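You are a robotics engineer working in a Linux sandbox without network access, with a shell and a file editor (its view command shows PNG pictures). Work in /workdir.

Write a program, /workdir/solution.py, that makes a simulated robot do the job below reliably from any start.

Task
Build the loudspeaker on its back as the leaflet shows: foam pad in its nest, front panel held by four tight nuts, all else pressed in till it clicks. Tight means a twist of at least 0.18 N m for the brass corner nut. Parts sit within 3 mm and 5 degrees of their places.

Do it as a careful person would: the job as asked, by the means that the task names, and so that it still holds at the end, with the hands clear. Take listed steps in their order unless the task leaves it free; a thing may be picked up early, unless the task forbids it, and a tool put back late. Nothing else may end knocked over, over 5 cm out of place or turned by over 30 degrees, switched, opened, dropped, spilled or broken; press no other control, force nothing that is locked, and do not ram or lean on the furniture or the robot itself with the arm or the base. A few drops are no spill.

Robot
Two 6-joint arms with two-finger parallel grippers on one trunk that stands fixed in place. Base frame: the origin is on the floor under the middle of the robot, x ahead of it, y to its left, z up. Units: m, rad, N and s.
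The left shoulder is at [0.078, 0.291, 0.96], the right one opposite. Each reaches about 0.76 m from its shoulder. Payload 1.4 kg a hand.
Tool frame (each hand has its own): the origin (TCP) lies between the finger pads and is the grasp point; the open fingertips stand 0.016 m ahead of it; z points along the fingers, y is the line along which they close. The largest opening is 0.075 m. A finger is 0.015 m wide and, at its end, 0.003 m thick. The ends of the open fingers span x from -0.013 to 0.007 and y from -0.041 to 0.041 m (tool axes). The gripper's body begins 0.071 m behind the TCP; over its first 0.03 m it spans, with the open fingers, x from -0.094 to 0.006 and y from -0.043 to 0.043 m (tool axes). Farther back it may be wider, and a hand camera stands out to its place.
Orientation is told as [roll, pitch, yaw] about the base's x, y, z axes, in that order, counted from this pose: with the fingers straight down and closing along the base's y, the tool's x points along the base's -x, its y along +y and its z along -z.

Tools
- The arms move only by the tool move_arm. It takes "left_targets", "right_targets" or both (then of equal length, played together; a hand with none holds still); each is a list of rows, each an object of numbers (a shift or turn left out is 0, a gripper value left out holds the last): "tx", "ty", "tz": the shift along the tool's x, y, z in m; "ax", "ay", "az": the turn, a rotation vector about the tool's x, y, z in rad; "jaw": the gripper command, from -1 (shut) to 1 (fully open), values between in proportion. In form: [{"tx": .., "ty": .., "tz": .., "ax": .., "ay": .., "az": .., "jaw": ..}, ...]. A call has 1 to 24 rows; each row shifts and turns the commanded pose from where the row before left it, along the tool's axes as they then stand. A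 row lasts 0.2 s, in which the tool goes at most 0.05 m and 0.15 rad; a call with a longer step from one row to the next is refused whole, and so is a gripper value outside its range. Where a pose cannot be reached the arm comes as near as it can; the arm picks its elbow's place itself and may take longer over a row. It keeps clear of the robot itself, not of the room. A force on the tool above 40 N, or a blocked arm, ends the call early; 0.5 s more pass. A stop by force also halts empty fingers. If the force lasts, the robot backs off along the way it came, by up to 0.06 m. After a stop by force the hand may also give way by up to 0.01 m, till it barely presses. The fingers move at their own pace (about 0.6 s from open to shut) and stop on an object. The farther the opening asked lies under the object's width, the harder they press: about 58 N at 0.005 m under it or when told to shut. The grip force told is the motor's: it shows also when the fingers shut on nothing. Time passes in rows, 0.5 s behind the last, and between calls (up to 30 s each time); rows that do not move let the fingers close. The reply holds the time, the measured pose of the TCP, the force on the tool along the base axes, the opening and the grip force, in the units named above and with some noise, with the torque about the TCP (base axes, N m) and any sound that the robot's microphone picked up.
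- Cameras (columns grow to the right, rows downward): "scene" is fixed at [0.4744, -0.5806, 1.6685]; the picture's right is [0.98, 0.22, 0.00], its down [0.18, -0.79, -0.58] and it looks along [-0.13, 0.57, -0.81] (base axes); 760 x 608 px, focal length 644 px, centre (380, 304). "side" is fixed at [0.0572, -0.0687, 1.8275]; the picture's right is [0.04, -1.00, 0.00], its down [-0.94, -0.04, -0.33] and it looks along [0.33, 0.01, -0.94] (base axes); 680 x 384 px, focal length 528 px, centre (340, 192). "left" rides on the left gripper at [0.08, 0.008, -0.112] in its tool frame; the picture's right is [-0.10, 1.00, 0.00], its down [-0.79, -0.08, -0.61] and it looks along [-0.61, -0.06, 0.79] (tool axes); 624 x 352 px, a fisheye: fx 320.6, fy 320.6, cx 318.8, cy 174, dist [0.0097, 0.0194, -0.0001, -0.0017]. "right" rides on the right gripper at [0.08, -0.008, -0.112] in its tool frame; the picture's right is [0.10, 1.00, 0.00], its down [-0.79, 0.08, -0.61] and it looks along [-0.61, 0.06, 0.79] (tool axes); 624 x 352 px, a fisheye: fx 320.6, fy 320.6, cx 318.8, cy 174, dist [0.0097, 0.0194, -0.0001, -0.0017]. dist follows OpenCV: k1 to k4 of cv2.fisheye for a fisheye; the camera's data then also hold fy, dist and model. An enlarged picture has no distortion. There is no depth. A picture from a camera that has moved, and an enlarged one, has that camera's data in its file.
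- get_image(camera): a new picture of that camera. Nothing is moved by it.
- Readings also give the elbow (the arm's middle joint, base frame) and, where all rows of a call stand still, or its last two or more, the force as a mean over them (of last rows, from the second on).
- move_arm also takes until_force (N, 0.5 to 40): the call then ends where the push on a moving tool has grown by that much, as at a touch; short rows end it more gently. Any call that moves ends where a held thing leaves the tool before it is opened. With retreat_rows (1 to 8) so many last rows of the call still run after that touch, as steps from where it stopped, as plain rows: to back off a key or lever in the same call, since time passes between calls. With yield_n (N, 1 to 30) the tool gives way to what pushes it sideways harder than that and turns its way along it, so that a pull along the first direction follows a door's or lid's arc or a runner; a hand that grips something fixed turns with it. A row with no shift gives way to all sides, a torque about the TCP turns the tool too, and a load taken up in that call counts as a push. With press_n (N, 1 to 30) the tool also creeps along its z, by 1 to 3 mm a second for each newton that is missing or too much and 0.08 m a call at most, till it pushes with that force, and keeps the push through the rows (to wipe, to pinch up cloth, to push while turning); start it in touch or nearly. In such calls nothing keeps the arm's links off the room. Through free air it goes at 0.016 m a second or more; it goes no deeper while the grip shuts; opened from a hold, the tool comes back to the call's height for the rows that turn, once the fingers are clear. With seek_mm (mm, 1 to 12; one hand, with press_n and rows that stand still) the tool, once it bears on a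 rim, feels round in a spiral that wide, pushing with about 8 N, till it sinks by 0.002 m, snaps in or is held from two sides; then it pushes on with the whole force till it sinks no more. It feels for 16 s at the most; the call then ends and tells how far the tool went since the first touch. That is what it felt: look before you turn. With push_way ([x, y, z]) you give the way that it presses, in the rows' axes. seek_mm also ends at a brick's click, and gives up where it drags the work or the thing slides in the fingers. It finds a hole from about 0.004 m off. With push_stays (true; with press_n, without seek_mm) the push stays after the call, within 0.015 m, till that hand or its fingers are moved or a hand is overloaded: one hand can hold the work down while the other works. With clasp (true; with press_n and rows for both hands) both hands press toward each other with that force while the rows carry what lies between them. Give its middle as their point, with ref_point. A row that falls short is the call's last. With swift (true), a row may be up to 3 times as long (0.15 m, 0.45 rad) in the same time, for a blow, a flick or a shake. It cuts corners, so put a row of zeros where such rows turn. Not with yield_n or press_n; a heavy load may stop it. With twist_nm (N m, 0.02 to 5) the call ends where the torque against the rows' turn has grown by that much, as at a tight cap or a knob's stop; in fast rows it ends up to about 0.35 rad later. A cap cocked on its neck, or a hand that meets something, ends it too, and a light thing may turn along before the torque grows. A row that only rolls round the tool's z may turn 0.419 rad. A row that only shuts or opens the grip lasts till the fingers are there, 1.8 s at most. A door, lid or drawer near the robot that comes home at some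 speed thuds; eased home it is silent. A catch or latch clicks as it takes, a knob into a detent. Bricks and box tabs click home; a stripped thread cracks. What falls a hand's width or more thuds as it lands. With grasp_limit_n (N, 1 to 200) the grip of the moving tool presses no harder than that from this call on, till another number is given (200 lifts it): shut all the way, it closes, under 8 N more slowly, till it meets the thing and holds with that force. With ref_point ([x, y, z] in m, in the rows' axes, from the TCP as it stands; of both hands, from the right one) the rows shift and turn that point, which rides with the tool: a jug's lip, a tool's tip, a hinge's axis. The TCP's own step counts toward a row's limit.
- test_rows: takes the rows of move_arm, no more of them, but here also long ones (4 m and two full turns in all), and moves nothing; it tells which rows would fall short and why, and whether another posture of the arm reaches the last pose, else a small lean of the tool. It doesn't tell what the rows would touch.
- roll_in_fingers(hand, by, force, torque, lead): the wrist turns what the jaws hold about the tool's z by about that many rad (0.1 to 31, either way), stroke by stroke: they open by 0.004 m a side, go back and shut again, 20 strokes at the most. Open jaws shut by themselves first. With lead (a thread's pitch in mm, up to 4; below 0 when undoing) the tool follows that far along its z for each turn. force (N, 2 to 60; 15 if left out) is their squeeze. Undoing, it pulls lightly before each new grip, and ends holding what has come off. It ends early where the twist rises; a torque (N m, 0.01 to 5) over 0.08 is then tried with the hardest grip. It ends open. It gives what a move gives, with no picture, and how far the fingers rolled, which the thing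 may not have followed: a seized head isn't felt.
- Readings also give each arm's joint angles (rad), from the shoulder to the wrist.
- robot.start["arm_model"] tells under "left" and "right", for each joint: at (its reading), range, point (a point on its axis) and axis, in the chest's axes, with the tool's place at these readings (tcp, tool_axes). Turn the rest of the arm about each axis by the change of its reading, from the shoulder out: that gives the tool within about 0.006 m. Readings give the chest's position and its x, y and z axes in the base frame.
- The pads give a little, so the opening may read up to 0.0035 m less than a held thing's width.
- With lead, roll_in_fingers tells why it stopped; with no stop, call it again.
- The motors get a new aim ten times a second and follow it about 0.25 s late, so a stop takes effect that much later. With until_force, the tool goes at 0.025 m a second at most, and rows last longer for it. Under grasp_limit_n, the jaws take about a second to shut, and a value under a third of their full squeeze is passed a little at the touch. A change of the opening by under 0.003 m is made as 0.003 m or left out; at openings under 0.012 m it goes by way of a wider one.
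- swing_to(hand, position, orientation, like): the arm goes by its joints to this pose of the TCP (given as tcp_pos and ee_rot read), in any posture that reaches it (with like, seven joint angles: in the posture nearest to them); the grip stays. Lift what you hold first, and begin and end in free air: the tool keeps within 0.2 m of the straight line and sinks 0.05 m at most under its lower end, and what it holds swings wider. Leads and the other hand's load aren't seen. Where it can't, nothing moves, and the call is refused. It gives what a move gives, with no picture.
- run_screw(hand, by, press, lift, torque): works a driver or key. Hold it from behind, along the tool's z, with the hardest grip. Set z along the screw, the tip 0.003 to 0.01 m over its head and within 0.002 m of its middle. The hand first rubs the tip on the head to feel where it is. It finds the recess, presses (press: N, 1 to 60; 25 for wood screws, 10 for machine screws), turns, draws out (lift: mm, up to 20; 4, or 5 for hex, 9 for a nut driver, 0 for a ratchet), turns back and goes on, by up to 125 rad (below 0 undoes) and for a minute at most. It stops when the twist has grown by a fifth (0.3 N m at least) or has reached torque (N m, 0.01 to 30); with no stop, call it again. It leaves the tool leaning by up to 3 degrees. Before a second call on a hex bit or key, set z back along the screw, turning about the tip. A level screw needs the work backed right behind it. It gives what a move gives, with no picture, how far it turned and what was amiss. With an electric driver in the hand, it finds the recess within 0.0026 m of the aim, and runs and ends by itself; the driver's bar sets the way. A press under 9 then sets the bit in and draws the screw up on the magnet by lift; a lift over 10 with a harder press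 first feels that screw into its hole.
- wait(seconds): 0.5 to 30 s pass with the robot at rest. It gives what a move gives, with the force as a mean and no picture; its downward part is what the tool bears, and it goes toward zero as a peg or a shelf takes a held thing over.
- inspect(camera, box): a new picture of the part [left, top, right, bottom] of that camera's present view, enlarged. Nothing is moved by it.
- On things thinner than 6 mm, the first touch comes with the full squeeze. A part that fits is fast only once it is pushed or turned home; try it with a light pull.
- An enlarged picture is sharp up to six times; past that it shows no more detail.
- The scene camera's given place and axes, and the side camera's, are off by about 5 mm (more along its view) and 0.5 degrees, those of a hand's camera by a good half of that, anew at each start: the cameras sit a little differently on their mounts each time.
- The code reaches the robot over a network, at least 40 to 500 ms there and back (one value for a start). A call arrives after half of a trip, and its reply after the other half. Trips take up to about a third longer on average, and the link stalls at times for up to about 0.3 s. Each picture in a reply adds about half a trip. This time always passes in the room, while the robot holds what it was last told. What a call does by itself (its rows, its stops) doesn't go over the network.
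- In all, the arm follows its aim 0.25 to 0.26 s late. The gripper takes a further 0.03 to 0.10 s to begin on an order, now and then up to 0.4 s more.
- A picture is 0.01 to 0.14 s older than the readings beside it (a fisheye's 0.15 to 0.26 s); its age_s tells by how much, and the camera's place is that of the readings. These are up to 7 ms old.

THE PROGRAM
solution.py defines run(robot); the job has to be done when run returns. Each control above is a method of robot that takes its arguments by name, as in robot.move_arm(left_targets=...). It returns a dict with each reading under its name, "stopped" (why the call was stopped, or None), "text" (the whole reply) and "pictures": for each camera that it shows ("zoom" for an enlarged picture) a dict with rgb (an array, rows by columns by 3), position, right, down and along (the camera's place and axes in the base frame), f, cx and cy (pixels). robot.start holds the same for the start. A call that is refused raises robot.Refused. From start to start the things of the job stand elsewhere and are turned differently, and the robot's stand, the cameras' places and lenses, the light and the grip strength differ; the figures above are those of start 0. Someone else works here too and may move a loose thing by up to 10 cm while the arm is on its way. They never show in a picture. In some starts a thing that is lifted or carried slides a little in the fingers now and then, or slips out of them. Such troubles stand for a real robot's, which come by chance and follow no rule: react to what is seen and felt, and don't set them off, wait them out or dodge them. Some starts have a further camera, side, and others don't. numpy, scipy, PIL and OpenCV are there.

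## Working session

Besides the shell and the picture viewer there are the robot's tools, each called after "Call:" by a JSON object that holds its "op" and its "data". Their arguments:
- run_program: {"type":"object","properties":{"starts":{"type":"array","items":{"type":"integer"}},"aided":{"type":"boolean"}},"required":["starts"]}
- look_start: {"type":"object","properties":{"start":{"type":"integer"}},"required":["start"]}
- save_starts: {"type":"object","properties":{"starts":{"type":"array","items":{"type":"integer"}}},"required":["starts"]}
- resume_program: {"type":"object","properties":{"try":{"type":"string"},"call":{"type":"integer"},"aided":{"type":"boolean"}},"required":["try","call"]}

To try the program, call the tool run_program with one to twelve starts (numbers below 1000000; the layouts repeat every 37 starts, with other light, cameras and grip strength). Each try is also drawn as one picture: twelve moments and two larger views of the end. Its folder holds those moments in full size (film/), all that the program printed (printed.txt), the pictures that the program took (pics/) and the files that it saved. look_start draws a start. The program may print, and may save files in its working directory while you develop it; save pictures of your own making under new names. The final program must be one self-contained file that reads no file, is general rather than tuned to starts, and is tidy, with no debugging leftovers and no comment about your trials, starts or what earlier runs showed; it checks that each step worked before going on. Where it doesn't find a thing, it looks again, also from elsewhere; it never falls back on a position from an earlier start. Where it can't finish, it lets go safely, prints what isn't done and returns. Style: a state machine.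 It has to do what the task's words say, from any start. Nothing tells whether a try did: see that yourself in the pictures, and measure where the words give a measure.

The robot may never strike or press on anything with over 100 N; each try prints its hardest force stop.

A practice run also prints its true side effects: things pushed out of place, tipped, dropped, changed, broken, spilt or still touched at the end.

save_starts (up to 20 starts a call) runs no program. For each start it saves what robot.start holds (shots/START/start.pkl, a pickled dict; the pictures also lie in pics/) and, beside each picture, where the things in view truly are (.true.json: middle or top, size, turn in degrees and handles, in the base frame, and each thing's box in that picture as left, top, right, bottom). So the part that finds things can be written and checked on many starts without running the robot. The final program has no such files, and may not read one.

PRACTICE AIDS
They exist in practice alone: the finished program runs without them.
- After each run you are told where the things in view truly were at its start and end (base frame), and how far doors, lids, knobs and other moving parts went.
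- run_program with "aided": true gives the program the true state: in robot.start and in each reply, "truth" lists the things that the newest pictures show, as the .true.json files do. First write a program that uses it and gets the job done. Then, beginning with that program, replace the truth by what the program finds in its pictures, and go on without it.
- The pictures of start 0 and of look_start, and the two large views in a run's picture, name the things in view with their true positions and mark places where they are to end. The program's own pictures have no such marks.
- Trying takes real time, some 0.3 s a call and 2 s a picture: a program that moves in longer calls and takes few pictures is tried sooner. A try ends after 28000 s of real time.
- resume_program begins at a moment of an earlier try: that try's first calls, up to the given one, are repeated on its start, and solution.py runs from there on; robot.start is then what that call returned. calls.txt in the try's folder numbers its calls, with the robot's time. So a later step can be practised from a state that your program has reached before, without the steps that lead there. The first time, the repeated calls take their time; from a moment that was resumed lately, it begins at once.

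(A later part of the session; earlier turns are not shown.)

```bash
cd /workdir; cat src/10_math* src/20_vision* src/30_models*
```

```text
"""Builds the loudspeaker of the leaflet with two arms and their hand cameras."""
from collections import namedtuple
from contextlib import suppress
from copy import copy
from enum import Enum
from functools import cached_property

import cv2
import numpy as np
from scipy.ndimage import gaussian_filter1d, maximum_filter1d
from scipy.spatial.transform import Rotation

MM = 1e-3
DEG = np.pi / 180
X, Y, Z = np.eye(3)
FINGERS_DOWN = np.diag([-1.0, 1.0, -1.0])
RNG = np.random.default_rng(0)


class Trouble(Exception):
    """A step did not work as it should; the state machine decides what follows."""


class Lost(Trouble):
    """A part is not where it was thought to be."""


class NoWay(Trouble):
    """No hand can take a part to its place."""


class Stopped(Trouble):
    """The robot ended a move early."""


class OutOfReach(Stopped):
    """The arm could not take a pose."""


# ---------------------------------------------------------------- poses

def turn(vector):
    """Rotation matrices of one or many rotation vectors."""
    vector = np.asarray(vector, float)
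    if vector.ndim == 1:
        return cv2.Rodrigues(vector)[0]
    return Rotation.from_rotvec(vector).as_matrix()


def rotvec(R):
    return Rotation.from_matrix(R).as_rotvec()


def pose(R=None, p=(0, 0, 0)):
    R = np.eye(3) if R is None else np.asarray(R)
    p = np.asarray(p, float)
    T = np.zeros(np.broadcast_shapes(R.shape[:-2], p.shape[:-1]) + (4, 4))
    T[..., :3, :3], T[..., :3, 3], T[..., 3, 3] = R, p, 1
    return T


def shift(*p):
    return pose(None, p[0] if len(p) == 1 else p)


def spin(angle):
    return pose(turn(np.multiply.outer(angle, Z)))


def inv(T):
    R = np.swapaxes(T[..., :3, :3], -1, -2)
    return pose(R, -(R @ T[..., :3, 3:])[..., 0])


def moved(T, points):
    return np.asarray(points) @ T[:3, :3].T + T[:3, 3]


def unit(v):
    v = np.asarray(v, float)
    return v / np.maximum(np.linalg.norm(v, axis=-1, keepdims=True), 1e-12)


def wrap(angle):
    return (angle + np.pi) % (2 * np.pi) - np.pi


def around(count):
    """So many level unit vectors, evenly spread."""
    angles = np.arange(count) * 2 * np.pi / count
    return np.c_[np.cos(angles), np.sin(angles), np.zeros(count)]


def grid(xs, ys, zs=(0,)):
    return np.stack(np.meshgrid(xs, ys, zs, indexing="ij"), -1).reshape(-1, 3)


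def yaw_of(T):
    return np.arctan2(T[1, 0], T[0, 0])


def heading_of(T, near):
    """The heading of a hand, counted within half a turn of another."""
    return near + wrap(np.arctan2(-T[0, 1], T[1, 1]) - near)


def tilt_of(T):
    return np.arccos(np.clip(T[2, 2], -1, 1))


def swing(a, b):
    """The shortest rotation that takes direction a to direction b."""
    axis = np.cross(a, b) + 1e-9 * np.cross(a, (1, 2, 3))
    return turn(unit(axis) * np.arctan2(np.linalg.norm(axis), np.dot(a, b)))


def blend(A, B, parts):
    """Poses from A to B: straight in place, evenly turned."""
    parts = np.asarray(parts, float)[:, None]
    w = rotvec(A[:3, :3].T @ B[:3, :3])
    return pose(A[:3, :3] @ turn(parts * w), A[:3, 3] + parts * (B[:3, 3] - A[:3, 3]))


def gap(A, B):
    """Shift and rotation vector, in the outer frame, that take pose A to pose B."""
    return np.r_[B[:3, 3] - A[:3, 3], rotvec(B[:3, :3] @ A[:3, :3].T)]


def leaning(heading, lean, bank=0.0):
    """Tool axes with the fingers leaning by `lean` from straight down towards `heading`."""
    heading, lean, bank = np.broadcast_arrays(heading, lean, bank)
    return (turn(np.multiply.outer(heading, Z)) @ turn(np.multiply.outer(-lean, Y))
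            @ turn(np.multiply.outer(bank, X)) @ FINGERS_DOWN)


# ---------------------------------------------------------------- shapes and pictures

class Shape:
    """A thing as solids (which hide and collide) and outlines (which are fitted). Sizes go in as mm."""

    def __init__(self):
        self.solids, self.lines, self.circles, self.barrels = [], [], [], []

    def line(self, a, b):
        self.lines.append((np.array(a) * MM, np.array(b) * MM))
        return self

    def rect(self, low, high, z):
        corners = [(low[0], low[1], z), (high[0], low[1], z), (high[0], high[1], z), (low[0], high[1], z)]
        for i in range(4):
            self.line(corners[i - 1], corners[i])
        return self

    def circle(self, x, y, z, r):
        self.circles.append((np.array([x, y, z]) * MM, r * MM))
        return self

    def box(self, low, high, edges="", holes=()):
        """edges: t(op), s(ides), b(ottom)."""
        low, high = np.minimum(low, high), np.maximum(low, high)
        self.solids.append(("box", low * MM, high * MM, np.reshape(holes, (-1, 3)) * MM))
        for key, z in (("t", high[2]), ("b", low[2])):
            if key in edges:
                self.rect(low, high, z)
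        if "s" in edges:
            for x in (low[0], high[0]):
                for y in (low[1], high[1]):
                    self.line((x, y, low[2]), (x, y, high[2]))
        return self

    def cylinder(self, x, y, r, z0, z1, edges="", bore=0.0):
        """edges: as for a box, and T, B for the two ends of the bore."""
        holes = np.reshape([(x, y, bore)] if bore else [], (-1, 3))
        self.solids.append(("cylinder", np.array([x, y, z0]) * MM, np.array([r, r, z1]) * MM, holes * MM))
        for key, z, radius in (("t", z1, r), ("b", z0, r), ("T", z1, bore), ("B", z0, bore)):
            if key in edges:
                self.circle(x, y, z, radius)
        if "s" in edges:
            self.barrels.append((np.array([x, y]) * MM, r * MM, z0 * MM, z1 * MM))
        return self

    def hulls(self):
        """The corners of each solid, with its holes."""
        for kind, a, b, holes in self.solids:
            if kind == "box":
                yield np.array([(x, y, z) for z in (a[2], b[2]) for x in (a[0], b[0]) for y in (a[1], b[1])]), holes
            else:
                yield np.vstack([np.r_[a[:2], z] + b[0] * around(20) for z in (a[2], b[2])]), holes

    def corners(self):
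        return np.vstack([corners for corners, _ in self.hulls()])

    @cached_property
    def ball(self):
        """The middle and radius of a ball that holds all solids."""
        corners = self.corners()
        middle = (corners.min(0) + corners.max(0)) / 2
        return middle, np.linalg.norm(corners - middle, axis=1).max() + 2 * MM

    def outline(self, eye, pitch):
        """Points and tangents along all outlines as seen from the eye, `pitch` rad apart."""
        lines = list(self.lines)
        for centre, r, z0, z1 in self.barrels:
            d = eye[:2] - centre
            if np.linalg.norm(d) > r:
                for a in np.arctan2(d[1], d[0]) + np.array([1, -1]) * np.arccos(r / np.linalg.norm(d)):
                    p = centre + r * np.array([np.cos(a), np.sin(a)])
                    lines.append((np.r_[p, z0], np.r_[p, z1]))
        points, tangents = [np.zeros((0, 3))], [np.zeros((0, 3))]
        for a, b in lines:
            n = int(np.clip(np.linalg.norm(b - a) / (pitch * max(np.linalg.norm((a + b) / 2 - eye), 0.08)), 1, 40))
            points.append(a + np.outer((np.arange(n) + 0.5) / n, b - a))
            tangents.append(np.tile(unit(b - a), (n, 1)))
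        for centre, r in self.circles:
            ring = around(int(np.clip(2 * np.pi * r / (pitch * np.linalg.norm(centre - eye)), 12, 80)))
            points.append(centre + r * ring)
            tangents.append(np.cross(Z, ring))
        return np.vstack(points), np.vstack(tangents)

    def hides(self, eye, points, grow):
        d = points - eye
        d = np.where(np.abs(d) < 1e-9, 1e-9, d)
        hidden = np.zeros(len(points), bool)
        for kind, a, b, holes in self.solids:
            t0, t1 = (a - grow - eye) / d, (b + grow - eye) / d
            near, far = np.minimum(t0, t1), np.maximum(t0, t1)
            if kind == "box":
                near, far = near.max(1), far.min(1)
            else:
                o, flat = eye[:2] - a[:2], (d[:, :2] ** 2).sum(1)
                mid = -d[:, :2] @ o
                half = np.sqrt(np.maximum(mid * mid - flat * (o @ o - (b[0] + grow) ** 2), 0))
                near, far = np.maximum(near[:, 2], (mid - half) / flat), np.minimum(far[:, 2], (mid + half) / flat)
            near, far = np.maximum(near, 0), np.minimum(far, 1)
            hit = near < far
            for x, y, r in holes:
                hit &= np.maximum(*[np.linalg.norm(eye[:2] + t[:, None] * d[:, :2] - (x, y), axis=1)
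                                    for t in (near, far)]) > r - grow
            hidden |= hit
        return hidden


class View:
    """A pinhole picture with its camera's pose; `free` marks the pixels that the hands do not cover."""

    def __init__(self, picture):
        self.rgb = np.asarray(picture["rgb"])
        self.f, self.centre = picture["f"], np.array([picture["cx"], picture["cy"]]) - 0.5
        u, _, vt = np.linalg.svd(np.array([picture["right"], picture["down"], picture["along"]]).T)
        self.T = pose(u @ vt, picture["position"])
        self.free = np.ones(self.rgb.shape[:2], np.uint8)
        self.blurred = {}

    @property
    def eye(self):
        return self.T[:3, 3]

    def project(self, points):
        c = (np.asarray(points) - self.eye) @ self.T[:3, :3]
        return c[..., :2] / np.maximum(c[..., 2:], 1e-4) * self.f + self.centre

    def shows(self, points, rim=4):
        pixels = self.project(points)
        inside = (pixels > rim).all(-1) & (pixels < np.array(self.free.shape[::-1]) - rim - 1).all(-1)
        inside &= (points - self.eye) @ self.T[:3, 2] > 0.02
        inside[inside] = self.free[tuple(pixels[inside].round().astype(int).T[::-1])] > 0
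        return inside

    def cover(self, hulls):
        for hull in hulls:
            if ((hull - self.eye) @ self.T[:3, 2] > 0.005).all():
                corners = np.clip(self.project(hull), -9000, 9000).round().astype(np.int32)
                cv2.fillConvexPoly(self.free, cv2.convexHull(corners), 0)

    def cut(self, middle, radius, pitch=0.0):
        """The part of the view round a point, with pixels no finer than `pitch` m there."""
        size = np.array(self.free.shape[::-1])
        pixels = self.project(middle + radius * np.vstack([around(8), Z / 2, -Z / 2]))
        low = np.clip(pixels.min(0) - 8, 0, size - 16).astype(int)
        high = np.clip(pixels.max(0) + 8, low + 16, size).astype(int)
        part, window = copy(self), np.s_[low[1]:high[1], low[0]:high[0]]
        part.rgb, part.free, part.centre, part.blurred = self.rgb[window], self.free[window], self.centre - low, {}
        scale = np.linalg.norm(middle - self.eye) / max(self.f * pitch, 1e-9)
        if scale < 1:
            part.rgb = cv2.resize(part.rgb, None, fx=scale, fy=scale, interpolation=cv2.INTER_AREA)
            part.free = cv2.resize(part.free, None, fx=scale, fy=scale, interpolation=cv2.INTER_NEAREST)
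            part.f, part.centre = self.f * scale, (part.centre + 0.5) * scale - 0.5
        return part

    def level(self, k):
        if k not in self.blurred:
            self.blurred[k] = cv2.GaussianBlur(self.rgb.astype(np.float32), (0, 0), 0.8 * k)
        return self.blurred[k]


def sampled(image, pixels, mode=cv2.INTER_LINEAR):
    return cv2.remap(image, pixels.astype(np.float32), None, mode, borderMode=cv2.BORDER_REPLICATE)


def clear_of(eye, points, parts, blockers):
    """Which of the points can be seen from the eye, given the parts they lie on and other things round about."""
    seen = np.ones(len(points), bool)
    for things, grow in ((parts, -0.25 * MM), (blockers, 1.5 * MM)):
        for shape, T in [part for part in things if part[0].solids]:
            rays, centre = unit(points - eye), moved(T, shape.ball[0]) - eye
            index = np.flatnonzero(seen & (centre @ centre - (rays @ centre) ** 2 < shape.ball[1] ** 2))
            if len(index):
                back = inv(T)
                seen[index] = ~shape.hides(moved(back, eye), moved(back, points[index]), grow)
    return seen


def unhidden(view, points, parts, blockers):
    seen = view.shows(points)
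    seen[seen] = clear_of(view.eye, points[seen], parts, blockers)
    return seen


def outlines(view, parts, spacing):
    """Points and tangents along the parts' outlines, so many pixels apart."""
    found = [shape.outline(moved(inv(T), view.eye), spacing / min(view.f, 700)) for shape, T in parts]
    return (np.vstack([moved(T, points) for (points, _), (_, T) in zip(found, parts)]),
            np.vstack([tangents @ T[:3, :3].T for (_, tangents), (_, T) in zip(found, parts)]))


def outline_in(view, parts, blockers, pivot, spacing=7):
    """Visible outline points: their pixels, tangents and normals, and how a twist about the pivot shifts them."""
    points, tangents = outlines(view, parts, spacing)
    seen = unhidden(view, points, parts, blockers)
    points, tangents = points[seen], tangents[seen]
    pixels, c = view.project(points), (points - view.eye) @ view.T[:3, :3]
    along = unit(view.project(points + 1e-4 * tangents) - pixels)
    across = along[:, ::-1] * [-1, 1]
    slope = (np.c_[across, -(across * c[:, :2]).sum(1) / c[:, 2]] * view.f / c[:, 2:]) @ view.T[:3, :3].T
    return pixels, along, across, np.c_[slope, np.cross(points - pivot, slope)], points


def edges_across(view, pixels, along, across, k, reach):
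    """Strength (0 to 1) and place of the picture's edges across each outline point, in steps of k pixels."""
    line = pixels[:, None] + (np.arange(-reach - 1, reach + 2) * k)[None, :, None] * across[:, None]
    taps = [sampled(view.level(k), line + a * k * along[:, None]) for a in (-2, 0, 2)]
    colour = sum(taps) / 3
    step = np.linalg.norm(colour[:, 2:] - colour[:, :-2], axis=2)
    drift = np.linalg.norm(taps[2] - taps[0], axis=2)[:, 1:-1] / 2
    light = gaussian_filter1d(np.linalg.norm(colour, axis=2), 3, axis=1)[:, 1:-1]
    contrast = np.maximum(step - drift, 0) / (light + 60)
    left, mid, right = step[:, :-2], step[:, 1:-1], step[:, 2:]
    peak = np.pad((mid >= left) & (mid > right), ((0, 0), (1, 1)))
    between = np.pad(np.clip((left - right) / np.minimum(2 * (left - 2 * mid + right), -1e-6), -0.5, 0.5), ((0, 0), (1, 1)))
    peak &= (contrast > 0.02) & (sampled(view.free, line[:, 1:-1], cv2.INTER_NEAREST) > 0)
    return peak * contrast ** 2 / (contrast ** 2 + 0.07 ** 2), between + np.arange(-reach, reach + 1)


EDGE_TRUST = 0.15


def settle(J, strength, place, x, spent, widths):
    """Least squares on the linearised outline, each point drawn to the edges near it; x counts in spreads."""
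    for width in widths:
        miss = place - (J @ x)[:, None]
        pull = strength * np.exp(-0.5 * (miss / width) ** 2)
        total = pull.sum(1)
        weight = total / (total + 0.15) * EDGE_TRUST / width ** 2
        mean = (pull * miss).sum(1) / np.maximum(total, 1e-9)
        x = x + np.linalg.solve(J.T @ (J * weight[:, None]) + np.eye(len(x)), J.T @ (weight * mean) - x - spent)
    hits = (strength * np.exp(-0.5 * ((place - (J @ x)[:, None]) / 1.2) ** 2)).max(1)
    return x, hits, weight


def promising(J, strength, reach):
    """A few different twists that lay much of the outline on edges, by random search."""
    soft = gaussian_filter1d(maximum_filter1d(strength, 3, axis=1), 1.2, axis=1)
    soft[:, [0, -1]] = 0
    tries = RNG.normal(size=(2000, J.shape[1])) * RNG.uniform(0.4, 1.3, (2000, 1))
    for scatter in (0.25, 0.1, 0):
        worth = soft[np.arange(len(J)), np.clip((tries @ J.T + reach + 0.5).astype(int), 0, 2 * reach)].sum(1)
        tries = tries[np.argsort(0.5 * (tries ** 2).sum(1) - EDGE_TRUST * worth)[:40]]
        if scatter:
            tries = np.vstack([tries] + [tries + RNG.normal(size=tries.shape) * scatter for _ in range(25)])
    starts = [np.zeros(J.shape[1])]
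    for x in tries:
        if len(starts) < 7 and all(np.abs(J @ (x - other)).mean() > 1.5 for other in starts):
            starts.append(x)
    return starts


def spreads(shifts=(), turns=()):
    """The twists that a fit may use, one column for each, as large as is usual."""
    return np.array([np.r_[s, 0, 0, 0] for s in shifts] + [np.r_[0, 0, 0, w] for w in turns], float).T


def weakest(slopes, hits):
    """The share of hits among the outline's points that face the way in which the fewest have met an edge."""
    across, floor = unit(slopes[:, :3]), 0.02 * len(hits) * np.eye(3)
    return np.linalg.eigvals(np.linalg.solve(across.T @ across + floor, across.T * hits @ across + floor * hits.mean())).real.min()


Fit = namedtuple("Fit", "move score weakest count information")


def fit(views, parts, pivot, twists, blockers=(), search=True):
    """Moves the parts together about the pivot, till their outlines lie on the edges in the pictures."""
    move, spent, spans = np.eye(4), np.zeros(twists.shape[1]), None
    for turn_no in range(6):
        now, centre = [(shape, move @ T) for shape, T in parts], moved(move, pivot)
        seen = [outline_in(view, now, blockers, centre) for view in views]
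        if sum(len(o[0]) for o in seen) < 10:
            return Fit(np.eye(4), 0.0, 0.0, 0, np.zeros((6, 6)))
        if spans is None:
            spans = [2.5 * np.percentile(np.linalg.norm(o[3] @ twists, axis=1), 75) if search and len(o[0]) else 6
                     for o in seen]
        steps = [int(np.clip(np.ceil(span / 24), 1, 6)) for span in spans]
        reach = int(np.clip(max(span / k for span, k in zip(spans, steps)) * 1.3 + 3, 7, 40))
        found = [edges_across(view, *o[:3], k, reach) + (o[3] / k,) for view, o, k in zip(views, seen, steps) if len(o[0])]
        strength, place, slopes = (np.vstack(column) for column in zip(*found))
        J = slopes @ twists
        starts = promising(J, strength, reach) if search and turn_no == 0 else [0 * spent]
        widths = (3, 2.5, 2, 1.5, 1.2, 1, 1) if turn_no < 2 else (1.5, 1.2, 1, 1, 0.8, 0.8)
        x, hits, weight = max((settle(J, strength, place, x, spent, widths) for x in starts),
                              key=lambda s: 2 * EDGE_TRUST * s[1].sum() - 0.5 * ((s[0] + spent) ** 2).sum())
        spent, twist = spent + x, twists @ x
        move = pose(turn(twist[3:]), centre + twist[:3]) @ shift(-centre) @ move
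        if turn_no and max(steps) == 1 and np.abs(J @ x).max() < 0.5:
            break
        spans = [min(span / 2.5, 8 * k) for span, k in zip(spans, steps)]
    return Fit(move, float(hits.mean()), weakest(slopes, hits), len(hits), slopes.T @ (slopes * weight[:, None]))


def fit_hard(views, parts, pivot, twists, blockers=(), enough=0.68, tries=45):
    """As fit, but begins anew from other places till the outlines lie well."""
    best = fit(views, parts, pivot, twists, blockers)
    for attempt in range(tries):
        if best.score > enough:
            break
        twist = twists @ RNG.normal(size=twists.shape[1])
        start = pose(turn(twist[3:]), pivot + twist[:3]) @ shift(-pivot) if attempt % 3 else best.move
        found = fit(views, [(shape, start @ T) for shape, T in parts], pivot, twists, blockers)
        if found.score > best.score and found.count > best.count / 2:
            best = found._replace(move=found.move @ start)
    return best


# ---------------------------------------------------------------- the things of the job (mm)

CORNERS = [(1, 1), (1, -1), (-1, -1), (-1, 1)]
BOARD_THICKNESS, FLOOR, RIM, FACE, STUD_TOP = 10.5, 10.0, 84.0, 93.0, 104.4
STUDS = [(97 * i, 57 * j) for i, j in CORNERS]
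HOLES = [(-36, 0, 43), (70, 0, 16.5), (37, 44, 12.4), (37, -44, 12.4)]
BOARD_HALF, PANEL_REST = (150, 380), (0, 178, 14)


def board_shape():
    """The work board with its pegs and the rails under the panel; the origin is on its top."""
    s = Shape().rect((-146.7, -377), (146.7, 377), 0)
    for y in (-215, -270):
        s.cylinder(-28, y, 7, 0, 16)
    for x, half in ((-82, 62), (16, 62), (102, 32)):
        s.box((x - 5, PANEL_REST[1] - half, 0), (x + 5, PANEL_REST[1] + half, PANEL_REST[2]))
    return s


def leaflet_shape():
    """What the hands keep off behind the board, where the leaflet leans back."""
    s = Shape().box((270, -900, 0), (600, 900, 95))
    for x in range(153, 260, 15):
        s.box((x, -900, 0), (600, 160, np.clip(1.9 * (x - 140), 95, 275)))
    return s.box((270, -900, 0), (600, 160, 275))


def trunk_shape():
    s = Shape().box((-50, -460, 845), (170, 460, 885))
    for y in (-300, 300):
        s.cylinder(60, y, 65, 885, 1050)
    return s


def cabinet_shape():
    s = Shape()
    s.rect((-109.8, -70), (109.8, 70), RIM).rect((-109.8, -70), (109.8, 70), 0).rect((-99.6, -59.6), (99.6, 59.6), RIM)
    s.box((-110, -70, 0), (110, 70, FLOOR)).circle(52, 16, FLOOR, 14.1).circle(52, -19, FLOOR, 7.6)
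    for i in (1, -1):
        s.box((-109.8, 59.6 * i, 0), (109.8, 70 * i, RIM)).box((99.6 * i, -70, 0), (109.8 * i, 70, RIM))
    for i, j in CORNERS:
        s.line((109.8 * i, 70 * j, 0), (109.8 * i, 70 * j, RIM)).box((90 * i, 50 * j, 0), (100 * i, 60 * j, RIM))
        s.cylinder(97 * i, 57 * j, 2.8, RIM, STUD_TOP, "s")
        for grown in (0, 4):
            x, y, z = 52 + (22.8 + grown) * i, (35.7 + grown) * j, FLOOR + 6
            s.line((x, y, z), (x, 24.7 * j, z)).line((x, y, z), (52 + 11.8 * i, y, z))
    return s


def stud_shape():
    """The end of a stud that stands out of the panel."""
    return Shape().cylinder(0, 0, 2.8, 0, STUD_TOP - FACE - 0.9, "s").circle(0, 0, STUD_TOP - FACE, 1.9)


def panel_shape():
    holes = HOLES + [(x, y, 3.5) for x, y in STUDS]
    s = Shape().box((-110, -70, 0), (110, 70, FACE - RIM), "t", holes)
    for x, y, r in holes:
        s.circle(x, y, FACE - RIM, r)
        if r > 10:
            s.circle(x, y, 0, r)
    return s


def crossover_shape():
    s = Shape().box((-22, -35, 0), (22, 35, 3.7), "tsb").box((-20, -31.6, 3.7), (-14.1, -2.1, 8.5), "t")
    s.cylinder(0, 16, 14.1, 26, 28, "tb").cylinder(0, 16, 13.5, 5.7, 26, "s").cylinder(0, 16, 14.1, 3.7, 5.7)
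    return s.cylinder(0, -19, 11, 3.7, 10, "tTs", 8.5)


def capacitor_shape():
    return Shape().cylinder(0, 0, 8, 0.6, 31.4, "s").cylinder(0, 0, 7.3, 0, 32, "tb")


def foam_shape():
    return Shape().box((-40.2, -25, 2), (40.2, 25, 24.2), "tsb").box((-37, -22, 0), (37, 22, 26))


def nut_shape():
    return Shape().cylinder(0, 0, 11.2, 0, 11, "tsbT", 3.3)


def tube_shape():
    s = Shape().cylinder(0, 0, 10.9, 0, 1.5, "bB", 9.4).cylinder(0, 0, 12.05, 1.5, 30, "s", 9.5)
    return s.cylinder(0, 0, 15, 30, 39, "tsbT", 9.5)


def tweeter_shape():
    s = Shape().cylinder(0, 0, 15, 0, 16, "sb").cylinder(0, 0, 22, 16, 24.2, "tsb")
    return s.circle(0, 0, 25.4, 11).cylinder(0, 0, 7, 24.2, 31)


def woofer_shape():
    s = Shape().cylinder(0, 0, 25.7, 0, 14, "sb").cylinder(0, 0, 28, 14, 30).cylinder(0, 0, 40, 34, 41)
    s.cylinder(0, 0, 50, 41.3, 44.3, "tbT", 41).circle(0, 0, 42, 34.4)
    return s.cylinder(0, 0, 11, 41.3, 55, "s").cylinder(0, 0, 7, 55, 64)


def ring_shape():
    return Shape().cylinder(0, 0, 51, 0, 9, "tbTB", 42)


# A finger's cut at several depths: tool z, x of its slanting edge, thickness.
FINGER = np.array([(16, -7.5, 3), (2, -17, 5), (-11, -28, 7), (-25, -43, 12.5), (-38, -57, 18), (-48, -76, 24),
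                   (-55, -97, 28), (-72, -97, 30)])


def finger_shape():
    """The outline of the open fingers as their own camera sees it, in tool axes."""
    outline = np.array([(-39.3, 39.4, -22.3), (-23, 37.8, -7), (-12.8, 37.5, 5.2), (-6.2, 37.5, 13.4), (6.5, 37.5, 16),
                        (6.5, 40.5, 16), (7, 42.6, 2.1), (7.5, 44.5, -11.1), (7.5, 50.2, -25.4), (7.5, 55.9, -38.6)])
    s = Shape()
    for points in (outline, outline * [1, -1, 1]):
            s.line(a, b)
    return s


def hand_hulls(opening, spare):
    """Convex pieces that hold the fingers and the gripper's body, in tool axes, grown by `spare` mm."""
    pieces = [[(x, side * (opening * 500 + y), z + spare * (z > 15)) for z, back, thick in pair
               for x in (back - spare, 7.5 + spare) for y in (-spare, thick + spare)]
              for side in (1, -1) for pair in zip(FINGER, FINGER[1:])]
    pieces.append([(x, y, z) for x in (-97, 10) for y in (-48, 48) for z in (-68 + spare, -100)])
    return [np.array(piece) * MM for piece in pieces]


def hand_points(opening):
    """Points all over the hand and its camera, closest together at the fingertips, in tool axes."""
    points = []
    for z in (16, 12, 7, 1, -6, -14, -23, -34, -46, -55, -70):
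        back, thick = (np.interp(-z, -FINGER[:, 0], FINGER[:, k]) for k in (1, 2))
        xs = np.linspace(back, 7, 3 + int(-back / 20))
        ys = (0, thick) if thick < 12 else (0, thick / 2, thick)
        points += [(x, side * (opening * 500 + y), z) for x in xs for y in ys for side in (1, -1)]
    points += [(x, y, -69) for x in np.linspace(-96, 9, 7) for y in np.linspace(-45, 45, 5)]
    points += [(x, y, z) for x, y in [(-96, -45), (-96, 0), (-96, 45), (10, -45), (10, 0), (10, 45)] for z in (-85, -103)]
    points += [p + (-44, 0, z) for p in 42 * around(8) for z in (-135, -175, -215)]
    points += [(x, y, z) for x, z in ((66, -117), (78, -108), (91, -100), (110, -126), (86, -145)) for y in (-24, 0, 24)]
    points += [(x, y, -118) for x in (15, 38) for y in (-14, 14)]
    return np.array(points) * MM
```

```bash
cd /workdir; cat src/50_scene* src/55_find*
```

```text
# ---------------------------------------------------------------- what stands where, and how to hold it

Grasps = namedtuple("Grasps", "G width cost")
Press = namedtuple("Press", "point opening ahead")
PAD_POINTS = [(-1, 6), (-1, 10), (2, 12), (-4, 12)]
FINGERTIP = np.array([6.5, 0, 16]) * MM


def pinches(points, headings, leans, width, cost=0.0, lowest=-np.inf):
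    """Tool poses that put a point of the pads on a point of the part; `lowest` bounds the fingertips from below."""
    rows = np.array([(*p, h, lean, *pad) for p in points for h in headings for lean in leans for pad in PAD_POINTS], float)
    R = leaning(*(rows[:, 3:5].T * DEG))
    p = rows[:, :3] - np.einsum("nij,nj->ni", R[..., [0, 2]], rows[:, 5:])
    keep = (p[:, 2:] + R[:, 2, [0, 2]] @ np.array([(-6.5, 6.5), (14, 16)])).min(1) >= lowest
    return Grasps(pose(R, p * MM)[keep], np.full(keep.sum(), width * MM), cost + 0.06 * (rows[keep, 6] - 6))


def joined(*grasps):
    return Grasps(*(np.concatenate(column) for column in zip(*grasps)))


class Kind:
    """A sort of part. Lengths go in as mm.

    turns: it looks the same after 1/turns of a turn about its axis (0: after any turn)
    entry: how far above its seat it first meets it;  short: how far above its seat it is let go
    hover: from how much higher than its entry it is lined up
    lying: the tilt of its axis when it lies on its side
    press: a point of its top, and with what opening and how far ahead of that point the fingertips press it home
    """

    def __init__(self, name, shape, turns, grasps=None, entry=0.0, short=0.0, lying=0.0, weight=0.0, grip=200.0,
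                 clicks=True, press=None, hover=12):
        self.name, self.shape, self.turns, self.grasps = name, shape, turns, grasps
        self.entry, self.short, self.hover, self.lying = entry * MM, short * MM, hover * MM, lying * DEG
        self.weight, self.grip, self.clicks, self.soft = weight, grip, clicks, grip < 10
        self.press = press and Press(*(np.array(value) * MM for value in press))
        self.corners = shape.corners()
        self.middle = np.array([0, 0, self.corners[:, 2].max() / 2])
        self.overturn = pose(turn(X * np.pi), 2 * self.middle)
        self.reach = np.linalg.norm(self.corners[:, :2], axis=1).max()
        self.size = np.linalg.norm(self.corners - self.middle, axis=1).max()
        self.zoom = "close" if self.size < 0.04 else "normal" if self.size < 0.1 else "wide"
        self.skin = np.vstack([self.corners] + [grid(*np.linspace(a[:2], b[:2], 9).T, a[2:])
                                                for solid, a, b, _ in shape.solids if solid == "box"])

    def spins(self):
        count = self.turns or 24
        return spin(np.arange(count) * 2 * np.pi / count)


def make_kinds():
    leans, any_lean = range(-35, 56, 5), range(-135, 136, 5)

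    def on_axis(heights, width, leans=leans, **options):
        return pinches([(0, 0, z) for z in heights], (0,), leans, width, **options)

    def by_ends(length):
        grasps = on_axis((0,), length, (0,), cost=3.0)
        return [grasps._replace(G=pose(turn(X * angle * DEG), Z * length / 2 * MM) @ grasps.G) for angle in (90, -90)]

    web = np.degrees(np.arctan2(44, 73))
    panel = joined(
        pinches([(30, 0, 5)], (90, -90), leans, 46.5, lowest=-7),
        pinches([(-36, 56.5, 5), (-36, -56.5, 5)], (0, 180), leans, 27, 0.8, lowest=-7),
        pinches([(-94.5, 0, 5)], (90, -90), leans, 31, 3.0, lowest=-7),
        *(pinches([(13.6, 29.9 * j, 5)], (web * j + 90, web * j - 90), leans, 30, 0.4, lowest=-7) for j in (1, -1)))
    crossover = pinches([(0, 16, 21)], range(0, 360, 10), leans, 28, lowest=11)
    foam = pinches([(x, 0, 17) for x in (-12, 0, 12)], (0, 180), leans, 50, lowest=8)
    capacitor = joined(on_axis((10, 16, 21, 26), 16, any_lean), *by_ends(32))
    tube = joined(on_axis((10, 16), 24, any_lean), on_axis((34,), 30, any_lean), *by_ends(39))
    ring = pinches([(0, 46.5 * j, z) for j in (1, -1) for z in (6.5, 8)], (0,), leans, 9, lowest=2)
    return {kind.name: kind for kind in (
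        Kind("cabinet", cabinet_shape(), 1),
        Kind("crossover", crossover_shape(), 1, crossover, entry=6, weight=0.8, press=((0, 9, 28), 0, 0)),
        Kind("capacitor", capacitor_shape(), 0, capacitor, entry=6.3, lying=90, press=((0, 0, 32), 0, 0)),
        Kind("foam", foam_shape(), 2, foam, entry=7, grip=6, clicks=False, press=((0, 0, 26), 25, 0)),
        Kind("panel", panel_shape(), 1, panel, entry=STUD_TOP - RIM, weight=2.5, clicks=False, press=((25, 0, 9), 40, 0)),
        Kind("nut", nut_shape(), 0, on_axis((7, 9), 22.5, lowest=2), entry=STUD_TOP - FACE, short=6, weight=0.3, grip=30,
             clicks=False, hover=30),
        Kind("tube", tube_shape(), 0, tube, entry=30, short=12, lying=84.3, grip=30, press=((0, 0, 39), 21.5, 0)),
        Kind("tweeter", tweeter_shape(), 0, on_axis((21, 23), 44, lowest=17), entry=15, weight=1.0,
             press=((0, 0, 25), 32, 0)),
        Kind("woofer", woofer_shape(), 0, on_axis((51, 54), 22, lowest=45.5), entry=41.3, weight=4.5,
             press=((0, 0, 65), 0, 0)),
        Kind("ring", ring_shape(), 0, ring, entry=2, short=1, press=((0, 0, 9), 75, 21)))}


# The leaflet's steps in their order: a kind of part and its seat in the cabinet (mm).
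LEAFLET = ([("crossover", (52, 0, FLOOR)), ("capacitor", (52, -19, 13.7)), ("foam", (-45, 0, FLOOR)), ("panel", (0, 0, RIM))]
           + [("nut", (*STUDS[i], FACE)) for i in (2, 0, 3, 1)] + [("tube", (37, y, 63)) for y in (-44, 44)]
           + [("tweeter", (70, 0, 78)), ("woofer", (-36, 0, 51.7)), ("ring", (-36, 0, 97.5))])


class Thing:
    """A part on the table. `seated`: it has gone into the cabinet; `up`: the evidence that its top end is truly its top."""

    def __init__(self, kind, T, seated=False):
        self.kind, self.T, self.seated, self.up = kind, T, seated, 0.0
        self.failures = self.misses = 0

    @property
    def part(self):
        return self.kind.shape, self.T

    @property
    def middle(self):
        return moved(self.T, self.kind.middle)

    def update(self, T):
        """Takes a new pose; of those that look the same, the one nearest to the old."""
        if self.kind.name == "capacitor" and T[:3, 2] @ self.T[:3, 2] < 0:
            T = T @ self.kind.overturn
        if self.kind.turns:
            self.T = max(T @ self.kind.spins(), key=lambda same: same[:3, 0] @ self.T[:3, 0])
        else:
            self.T = pose(swing(self.T[:3, 2], T[:3, 2]) @ self.T[:3, :3], T[:3, 3])

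    def flip(self):
        self.T, self.up = self.T @ self.kind.overturn, -self.up


class Relief:
    """The heights of everything on the table, to tell how clear of it a hand is."""
    ORIGIN, SIZE, MARGINS, UNIT = np.array([0, -0.7]), (850, 1400), (0, 2, 4, 7, 12, 18), 1e-4

    def __init__(self, board, parts):
        self.ground = np.full(self.SIZE, (board[2, 3] - BOARD_THICKNESS * MM) / self.UNIT, np.int16)
        self.stamp(self.ground, Shape().box((*BOARD_HALF, -10), (-BOARD_HALF[0], -BOARD_HALF[1], 0)), board)
        self.layers = [np.zeros(self.SIZE, np.int16)]
        for shape, T in parts:
            self.stamp(self.layers[0], shape, T)
        for inner, outer in zip(self.MARGINS, self.MARGINS[1:]):
            disc = cv2.getStructuringElement(cv2.MORPH_ELLIPSE, (2 * (outer - inner) + 1,) * 2)
            self.layers.append(cv2.dilate(self.layers[-1], disc))

    def cells(self, points):
        return np.clip(((points[..., :2] - self.ORIGIN) / MM + 0.5).astype(int), 0, np.array(self.SIZE) - 1)

    def stamp(self, heights, shape, T):
        for corners, holes in shape.hulls():
            corners = moved(T, corners)
            cells = self.cells(corners)
            low, high = cells.min(0), cells.max(0) + 1
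            mask = np.zeros(high - low, np.uint8)
            cv2.fillConvexPoly(mask, cv2.convexHull((cells - low)[:, ::-1].astype(np.int32)), 1)
            for x, y, r in holes if abs(T[2, 2]) > 0.99 else ():
                centre = self.cells(moved(T, [x, y, 0])) - low
                cv2.circle(mask, (int(centre[1]), int(centre[0])), int(r / MM), 0, -1)
            patch = heights[low[0]:high[0], low[1]:high[1]]
            patch[mask > 0] = np.maximum(patch[mask > 0], corners[:, 2].max() / self.UNIT)

    def height(self, points, layer=0):
        i, j = np.moveaxis(self.cells(np.asarray(points)), -1, 0)
        return np.maximum(self.ground[i, j], self.layers[layer][i, j]) * self.UNIT

    def clearance(self, poses, points):
        """For each pose: how far the points stay from the things, and how far above the table or board."""
        result = np.zeros((2, len(poses)))
        for first in range(0, len(poses), 200):
            some = poses[first:first + 200]
            world = points @ np.swapaxes(some[:, :3, :3], 1, 2) + some[:, None, :3, 3]
            index, z = self.cells(world) @ (self.SIZE[1], 1), world[..., 2]
            clear = np.max([np.minimum(z - layer.take(index) * self.UNIT, (margin + 0.5) * MM)
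                            for margin, layer in zip(self.MARGINS, self.layers)], 0)
            result[:, first:first + 200] = clear.min(1), (z - self.ground.take(index) * self.UNIT).min(1)
        return result


class Scene:
    def __init__(self, kinds, board):
        self.kinds, self.board, self.board_shape = kinds, board, board_shape()
        self.cabinet = Thing(kinds["cabinet"], board, seated=True)
        self.panel = Thing(kinds["panel"], board @ shift(np.array(PANEL_REST) * MM))
        self.things = [self.cabinet, self.panel]
        self.trunk, self.leaflet = (trunk_shape(), np.eye(4)), (leaflet_shape(), board)

    def loose(self, name):
        return [thing for thing in self.things if thing.kind.name == name and not thing.seated]

    def add(self, kind, T):
        thing = self.panel if kind is self.panel.kind else Thing(kind, T)
        thing.T = T
        self.things.append(thing)

    def under(self, point, kind):
        """The place on the ground under a point."""
        return np.r_[point[:2], self.ground(point, kind)]

    @property
    def assembly(self):
        return [thing for thing in self.things if thing.seated]

    def move_assembly(self, T):
        """Sets the cabinet, with all that is in it, level on the board at about T."""
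        move = shift(T[0, 3], T[1, 3], self.board[2, 3]) @ spin(yaw_of(T)) @ np.linalg.inv(self.cabinet.T)
        for thing in self.assembly:
            thing.T = move @ thing.T

    def parts(self, *without):
        return [thing.part for thing in self.things if thing not in without] + [(self.board_shape, self.board)]

    def relief(self, *without):
        return Relief(self.board, self.parts(*without) + [self.trunk, self.leaflet])

    def ground(self, points, kind=None):
        """The height of the surface that a part would rest on at each point."""
        surfaces = [(self.board, BOARD_HALF, 0)]
        if kind is self.panel.kind:
            surfaces += [(self.board, BOARD_HALF, PANEL_REST[2]), (self.cabinet.T, (110, 70), RIM)]
        elif kind is not self.cabinet.kind:
            surfaces += [(self.cabinet.T, (110, 70), FLOOR), (self.panel.T, (110, 70), FACE - RIM)]
        height = np.full(np.shape(points)[:-1], self.board[2, 3] - BOARD_THICKNESS * MM)
        for T, half, top in surfaces:
            over = (np.abs(moved(inv(T), points)[..., :2]) < np.array(half) * MM).all(-1)
            height = np.where(over, np.maximum(height, T[2, 3] + top * MM), height)
        return height

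    def dropped(self, kind, T, tilted=False):
        """The part lowered till it rests on the ground under its middle or, if tilted, under any corner."""
        corners = moved(T, kind.corners)
        return shift(0, 0, (self.ground(corners if tilted else moved(T, kind.middle), kind) - corners[:, 2]).max()) @ T


# ---------------------------------------------------------------- finding things in pictures

BINS, UNSEEN, OUTLINE_ERROR = 8, 0.25, 0.15 * MM
# Colours as log(red / green) and log(blue / green), with their spread.
GREY, BLUE, DARK_GREEN = (0.02, -0.03, 0.11), (-0.4, 0.55, 0.3), (-0.85, -0.6, 0.3)
BRASS, YELLOW, PALE_YELLOW = (0.17, -0.85, 0.28), (0.12, -0.9, 0.17), (0.07, -0.59, 0.12)
GLARE, WOOD, GROUND = (0.02, -0.2, 0.14), (0.25, -0.5, 0.25), [(-0.27, -0.28, 0.12), (0.42, -0.65, 0.2)]
# What a part shows, however it is turned: rings (radius and height in mm) and the colours to be seen there.
LOOKS = {"crossover": [(19, 4, [DARK_GREEN, GREY]), (10, 4, [DARK_GREEN, GREY]), (26, 4, [DARK_GREEN])],
         "capacitor": [(3, 8, [BLUE])], "foam": [(17, 22, [PALE_YELLOW])], "panel": [(60, 23, [GREY])],
         "nut": [(7, 10, [BRASS, PALE_YELLOW, GLARE])], "tube": [(7, 14, [GREY])], "tweeter": [(16, 20, [GREY])],
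         "woofer": [(25, 42, [YELLOW]), (45, 44, [GREY])], "ring": [(46.5, 8, [GREY])],
         "cabinet": [(45, 10, [WOOD, GREY])]}


def hue(rgb):
    rgb = rgb.astype(np.float32) + 6
    return np.log(rgb[..., [0, 2]] / rgb[..., [1]])


def edge_field(view):
    """For each direction and pixel: how plainly an edge with that normal passes within a pixel."""
    image = view.level(1)
    gx, gy = (cv2.Sobel(image, cv2.CV_32F, *order) / 4 for order in ((1, 0), (0, 1)))
    xx, yy, xy = (gx * gx).sum(2), (gy * gy).sum(2), (gx * gy).sum(2)
    contrast = (xx + yy) / (cv2.blur(np.linalg.norm(image, axis=2), (5, 5)) + 60) ** 2
    strength, angle = contrast / (contrast + 0.1 ** 2), np.arctan2(2 * xy, xx - yy) / 2
    field = np.array([strength * np.cos(angle - k * np.pi / BINS) ** 12 for k in range(BINS)], np.float32)
    for layer in field:
        layer[:] = np.maximum(layer - cv2.blur(layer, (9, 9)) / 2, 0)
        layer[:] = cv2.GaussianBlur(cv2.dilate(layer, np.ones((3, 3))), (0, 0), 1)
    field[:, view.free == 0] = field[:, [0, -1]] = field[:, :, [0, -1]] = UNSEEN
    return field


def agreement(view, field, parts, offsets, blockers=(), spacing=5):
    """How well the parts' outlines lie on edges, for each offset of the parts."""
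    points, tangents = outlines(view, parts, spacing)
    seen = clear_of(view.eye, points, parts, blockers)
    if seen.sum() < 8:
        return np.full(len(offsets), UNSEEN)
    points, tangents = points[seen], tangents[seen]
    dx, dy = (view.project(points + 1e-4 * tangents) - view.project(points)).T
    bins = np.round(np.arctan2(dx, -dy) / np.pi * BINS).astype(int) % BINS
    a, b = (((points - view.eye) @ view.T[:3, :3]).T.astype(np.float32), (offsets @ view.T[:3, :3]).T.astype(np.float32))
    scale = np.float32(view.f) / np.maximum(a[2] + b[2][:, None], 0.01)
    u, v = (np.clip((a[k] + b[k][:, None]) * scale + np.float32(view.centre[k] + 0.5), 0, field.shape[2 - k] - 1).astype(int)
            for k in (0, 1))
    return field[bins, v, u].mean(1)


def find_board(views, kinds, tilt):
    """The pose of the board with the cabinet and the panel on it, and how well it fits the best view."""
    def parts(T):
        return [(board_shape(), T), (kinds["cabinet"].shape, T), (kinds["panel"].shape, T @ shift(np.array(PANEL_REST) * MM))]

    middle, best = np.array([0.43, 0, 0.77]), (0.0, None)
    offsets = grid(np.arange(-0.2, 0.2, 0.01), np.arange(-0.22, 0.22, 0.01), (-0.04, -0.02, 0, 0.02, 0.04))
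    for view in views:
        small = view.cut(middle, 0.7, 0.005)
        field = edge_field(small)
        turned = [shift(middle) @ spin(yaw * DEG) for yaw in range(-24, 25, 3)]
        worth = np.array([agreement(small, field, parts(T), offsets, spacing=6) for T in turned])
        for _ in range(3):
            i, j = np.unravel_index(worth.argmax(), worth.shape)
            worth[:, np.linalg.norm(offsets - offsets[j], axis=1) < 0.045] = 0
            T = shift(offsets[j]) @ turned[i]
            found = fit([view], parts(T), T[:3, 3], spreads(np.diag([0.008, 0.008, 0.015]), np.diag([tilt, tilt, 0.03])))
            T = found.move @ T
            if found.count > 100 and found.score > best[0]:
                best = found.score, shift(T[:3, 3]) @ spin(yaw_of(T))
        view.blurred.clear()
    return best


def likeness(views, kind, spots, blockers, on_panel):
    """For each spot: how plainly the views show the part's colours there, and the board, table or pale panel round about."""
    total, seen = np.zeros(len(spots)), np.full(len(spots), 0.5)
    rings = LOOKS[kind.name] + [(kind.reach / MM + 16, 0, GROUND)]
    for view in views:
        index = np.flatnonzero(unhidden(view, spots + rings[0][1] * MM * Z, [], blockers))
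        image = cv2.GaussianBlur(view.rgb, (0, 0), 1)
        colours, worth, light = hue(image), [], []
        for radius, height, hues in rings:
            like = np.max([np.exp(-0.5 * ((colours - np.float32(h[:2])) ** 2).sum(2) / h[2] ** 2) for h in hues], 0)
            pixels = view.project(spots[index, None] + (radius * around(8) + height * Z) * MM)
            u, v = np.moveaxis(np.clip(pixels + 0.5, 0, np.array(like.shape[::-1]) - 1).astype(int), -1, 0)
            worth.append(like[v, u].mean(1))
            light.append(np.log(np.median(image[v, u].mean(2), 1) + 6))
        stands_out = np.where(on_panel[index], (light[-1] - light[0]) / 0.3, worth[-1] / 0.5)
        total[index] += np.prod(worth[:-1], 0) ** (1 / len(worth[:-1])) * np.clip(stands_out, 0, 1)
        seen[index] += 1
    return total / seen


def rests(kind, tilted):
    """The ways in which a part may rest, turned about its middle."""
    count = int(2 * np.pi * np.linalg.norm(kind.corners - kind.middle, axis=1).max() / 0.006)
    yaws = spin(np.arange(count) * 2 * np.pi / count)
    standing = yaws[:count // kind.turns + 1] if kind.turns else yaws[:1]
    if tilted:
        tilts = [pose(turn(axis * angle * DEG)) for axis in around(8) for angle in ((18,) if kind.turns else (18, 38))]
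        poses = [tilt @ T for tilt in tilts for T in standing]
        lying = (kind.lying - 18 * DEG, kind.lying + 18 * DEG)
    else:
        poses, lying = list(standing) + [pose(turn(X * np.pi))] * (kind.name == "tube"), (kind.lying,)
    if kind.lying:
        poses += [T @ pose(turn(Y * angle)) for T in yaws for angle in lying]
    return [T @ shift(-kind.middle) for T in poses]


Sighting = namedtuple("Sighting", "T score")


def refine(views, kind, T, blockers, size, lift=0.0007, tilt=0.01):
    """Fits a part near a pose, within about these spreads."""
    middle = moved(T, kind.middle)
    twists = spreads(np.diag([size, size, lift]), np.diag([tilt, tilt, min(size / kind.reach, 0.15)]))
    found = fit([view.cut(middle, kind.size + 4 * size + 0.004) for view in views], [(kind.shape, T)], middle, twists, blockers)
    return Sighting(found.move @ T, found.score if found.count > 20 else 0.0)


def track(view, thing, blockers, pivot, shifts, turns):
    """Fits a part that may have moved by these spreads (one in each row) or, if that fits plainly better, by more."""
    part = view.cut(thing.middle, thing.kind.size + 0.025)
    near, far = (fit([part], [thing.part], pivot, spreads(scale * shifts, scale * turns), blockers) for scale in (1, 4))
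    found, scale = (far, 4) if far.score > near.score + 0.05 and far.count > 0.8 * near.count else (near, 1)
    # A part's apparent size tells its distance only roughly, so what was known before counts along the line of sight.
    sight, firmness = thing.middle - view.eye, np.linalg.inv(scale ** 2 * shifts.T @ shifts)
    step = moved(found.move, pivot) - pivot
    back = sight @ firmness @ step / (sight @ firmness @ sight + (thing.kind.size / OUTLINE_ERROR) ** 2)
    return Sighting(shift(-back * sight) @ found.move @ thing.T, found.score if found.count > 15 else 0.0)


def silver_end(view, capacitor, blockers):
    """Evidence that the capacitor's top end is the silver one (above 0) or the plain blue one (below 0)."""
    evidence = 0.0
    for sign, z in ((1, 32), (-1, 0)):
        points = moved(capacitor.T, (np.vstack([2 * around(4), 4 * around(8)]) + z * Z) * MM)
        facing = sign * capacitor.T[:3, 2] @ unit(view.eye - points.mean(0))
        if facing > 0.5 and unhidden(view, points, [], blockers).mean() > 0.9:
            blue = np.median(hue(sampled(view.level(1), view.project(points)[None]))[..., 1])
            evidence += sign * facing * np.clip((0.18 - blue) / 0.15, -1, 1)
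    return evidence


def locate(views, scene, kind, spot, radius, blockers, enough=0.6, tilts=(False, True)):
    """The best pose of a part that rests near a spot, however it is turned."""
    small = [view.cut(spot + 0.015 * Z, kind.size + radius + 0.006, 0.0008) for view in views]
    fields = [edge_field(view) for view in small]
    steps = np.arange(-radius, radius + 1e-4, 0.002)
    offsets, best = grid(steps, steps), Sighting(None, 0.0)
    for tilted in tilts:
        poses = [scene.dropped(kind, shift(spot) @ T, tilted) for T in rests(kind, tilted)]
        worth = np.array([sum(agreement(view, field, [(kind.shape, T)], offsets, blockers)
                              for view, field in zip(small, fields)) for T in poses])
        for i in np.argsort(-worth.max(1))[:3]:
            T = scene.dropped(kind, shift(offsets[worth[i].argmax()]) @ poses[i], tilted)
            found = [refine(views, kind, T, blockers, 0.002, 0.0007 if True in tilts else 0.0015)]
            if True in tilts:
                loose = refine(views, kind, found[0].T, blockers, 0.002, 0.004, 0.15)
                found.append(loose._replace(score=loose.score - 0.04))
            best = max(best, *found, key=lambda sighting: sighting.score)
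        if best.score > enough:
            break
    return best


def best_views(views, spot, blockers, count):
    """The views from different places that show most of the surroundings of a spot, the sharpest first."""
    points, chosen = spot + 0.012 * Z + 0.022 * around(8), []
    worth = [unhidden(view, points, [], blockers).mean() ** 3 * min(view.f / np.linalg.norm(view.eye - spot), 2000)
             * unit(view.eye - spot)[2] for view in views]
    for i in np.argsort(worth)[::-1]:
        if worth[i] > 100 and all(np.linalg.norm(views[i].eye - other.eye) > 0.03 for other in chosen):
            chosen.append(views[i])
    return chosen[:count]


def search(views, scene, kind, wanted, others):
    """Looks all over the table for so many parts of a kind; the likeliest come first."""
    blockers = [thing.part for thing in others]
    spots = moved(scene.board, grid(np.arange(-0.26, 0.27, 0.005), np.arange(-0.56, 0.56, 0.005)))
    spots[:, 2] = scene.ground(spots, kind)
    relief = Relief(scene.board, blockers + [scene.leaflet])
    on_panel = (spots[:, 2] > scene.board[2, 3] + 0.02) & (kind is not scene.panel.kind)
    free = (relief.height(spots, 3) < spots[:, 2] + 0.003) & ~(on_panel & (relief.height(spots) < spots[:, 2] - 0.003))
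    spots, found = spots[free], []
    colour = likeness(views, kind, spots, blockers, on_panel[free])
    unsearched = colour.copy()
    for _ in range(3 * wanted + 6):
        spot = spots[unsearched.argmax()]
        chosen = best_views(views, spot, blockers, 3)
        if unsearched.max() < max(0.06, 0.2 * colour.max()):
            break
        unsearched[np.linalg.norm(spots - spot, axis=1) < max(0.02, kind.reach / 2)] = 0
        T, score = locate(chosen, scene, kind, spot, 0.012, blockers, 0.35) if chosen else (None, 0)
        if score > 0.25:
            under = np.linalg.norm((spots - moved(T, kind.middle))[:, :2], axis=1) < 0.007
            found.append(Sighting(T, (score + colour[under].max(initial=0)) / 2))
    kept = []
    for sighting in sorted(found, key=lambda s: -s.score):
        if all(np.linalg.norm(moved(sighting.T, kind.middle) - moved(other.T, kind.middle)) > 0.018 for other in kept):
            kept.append(sighting)
    return kept
```

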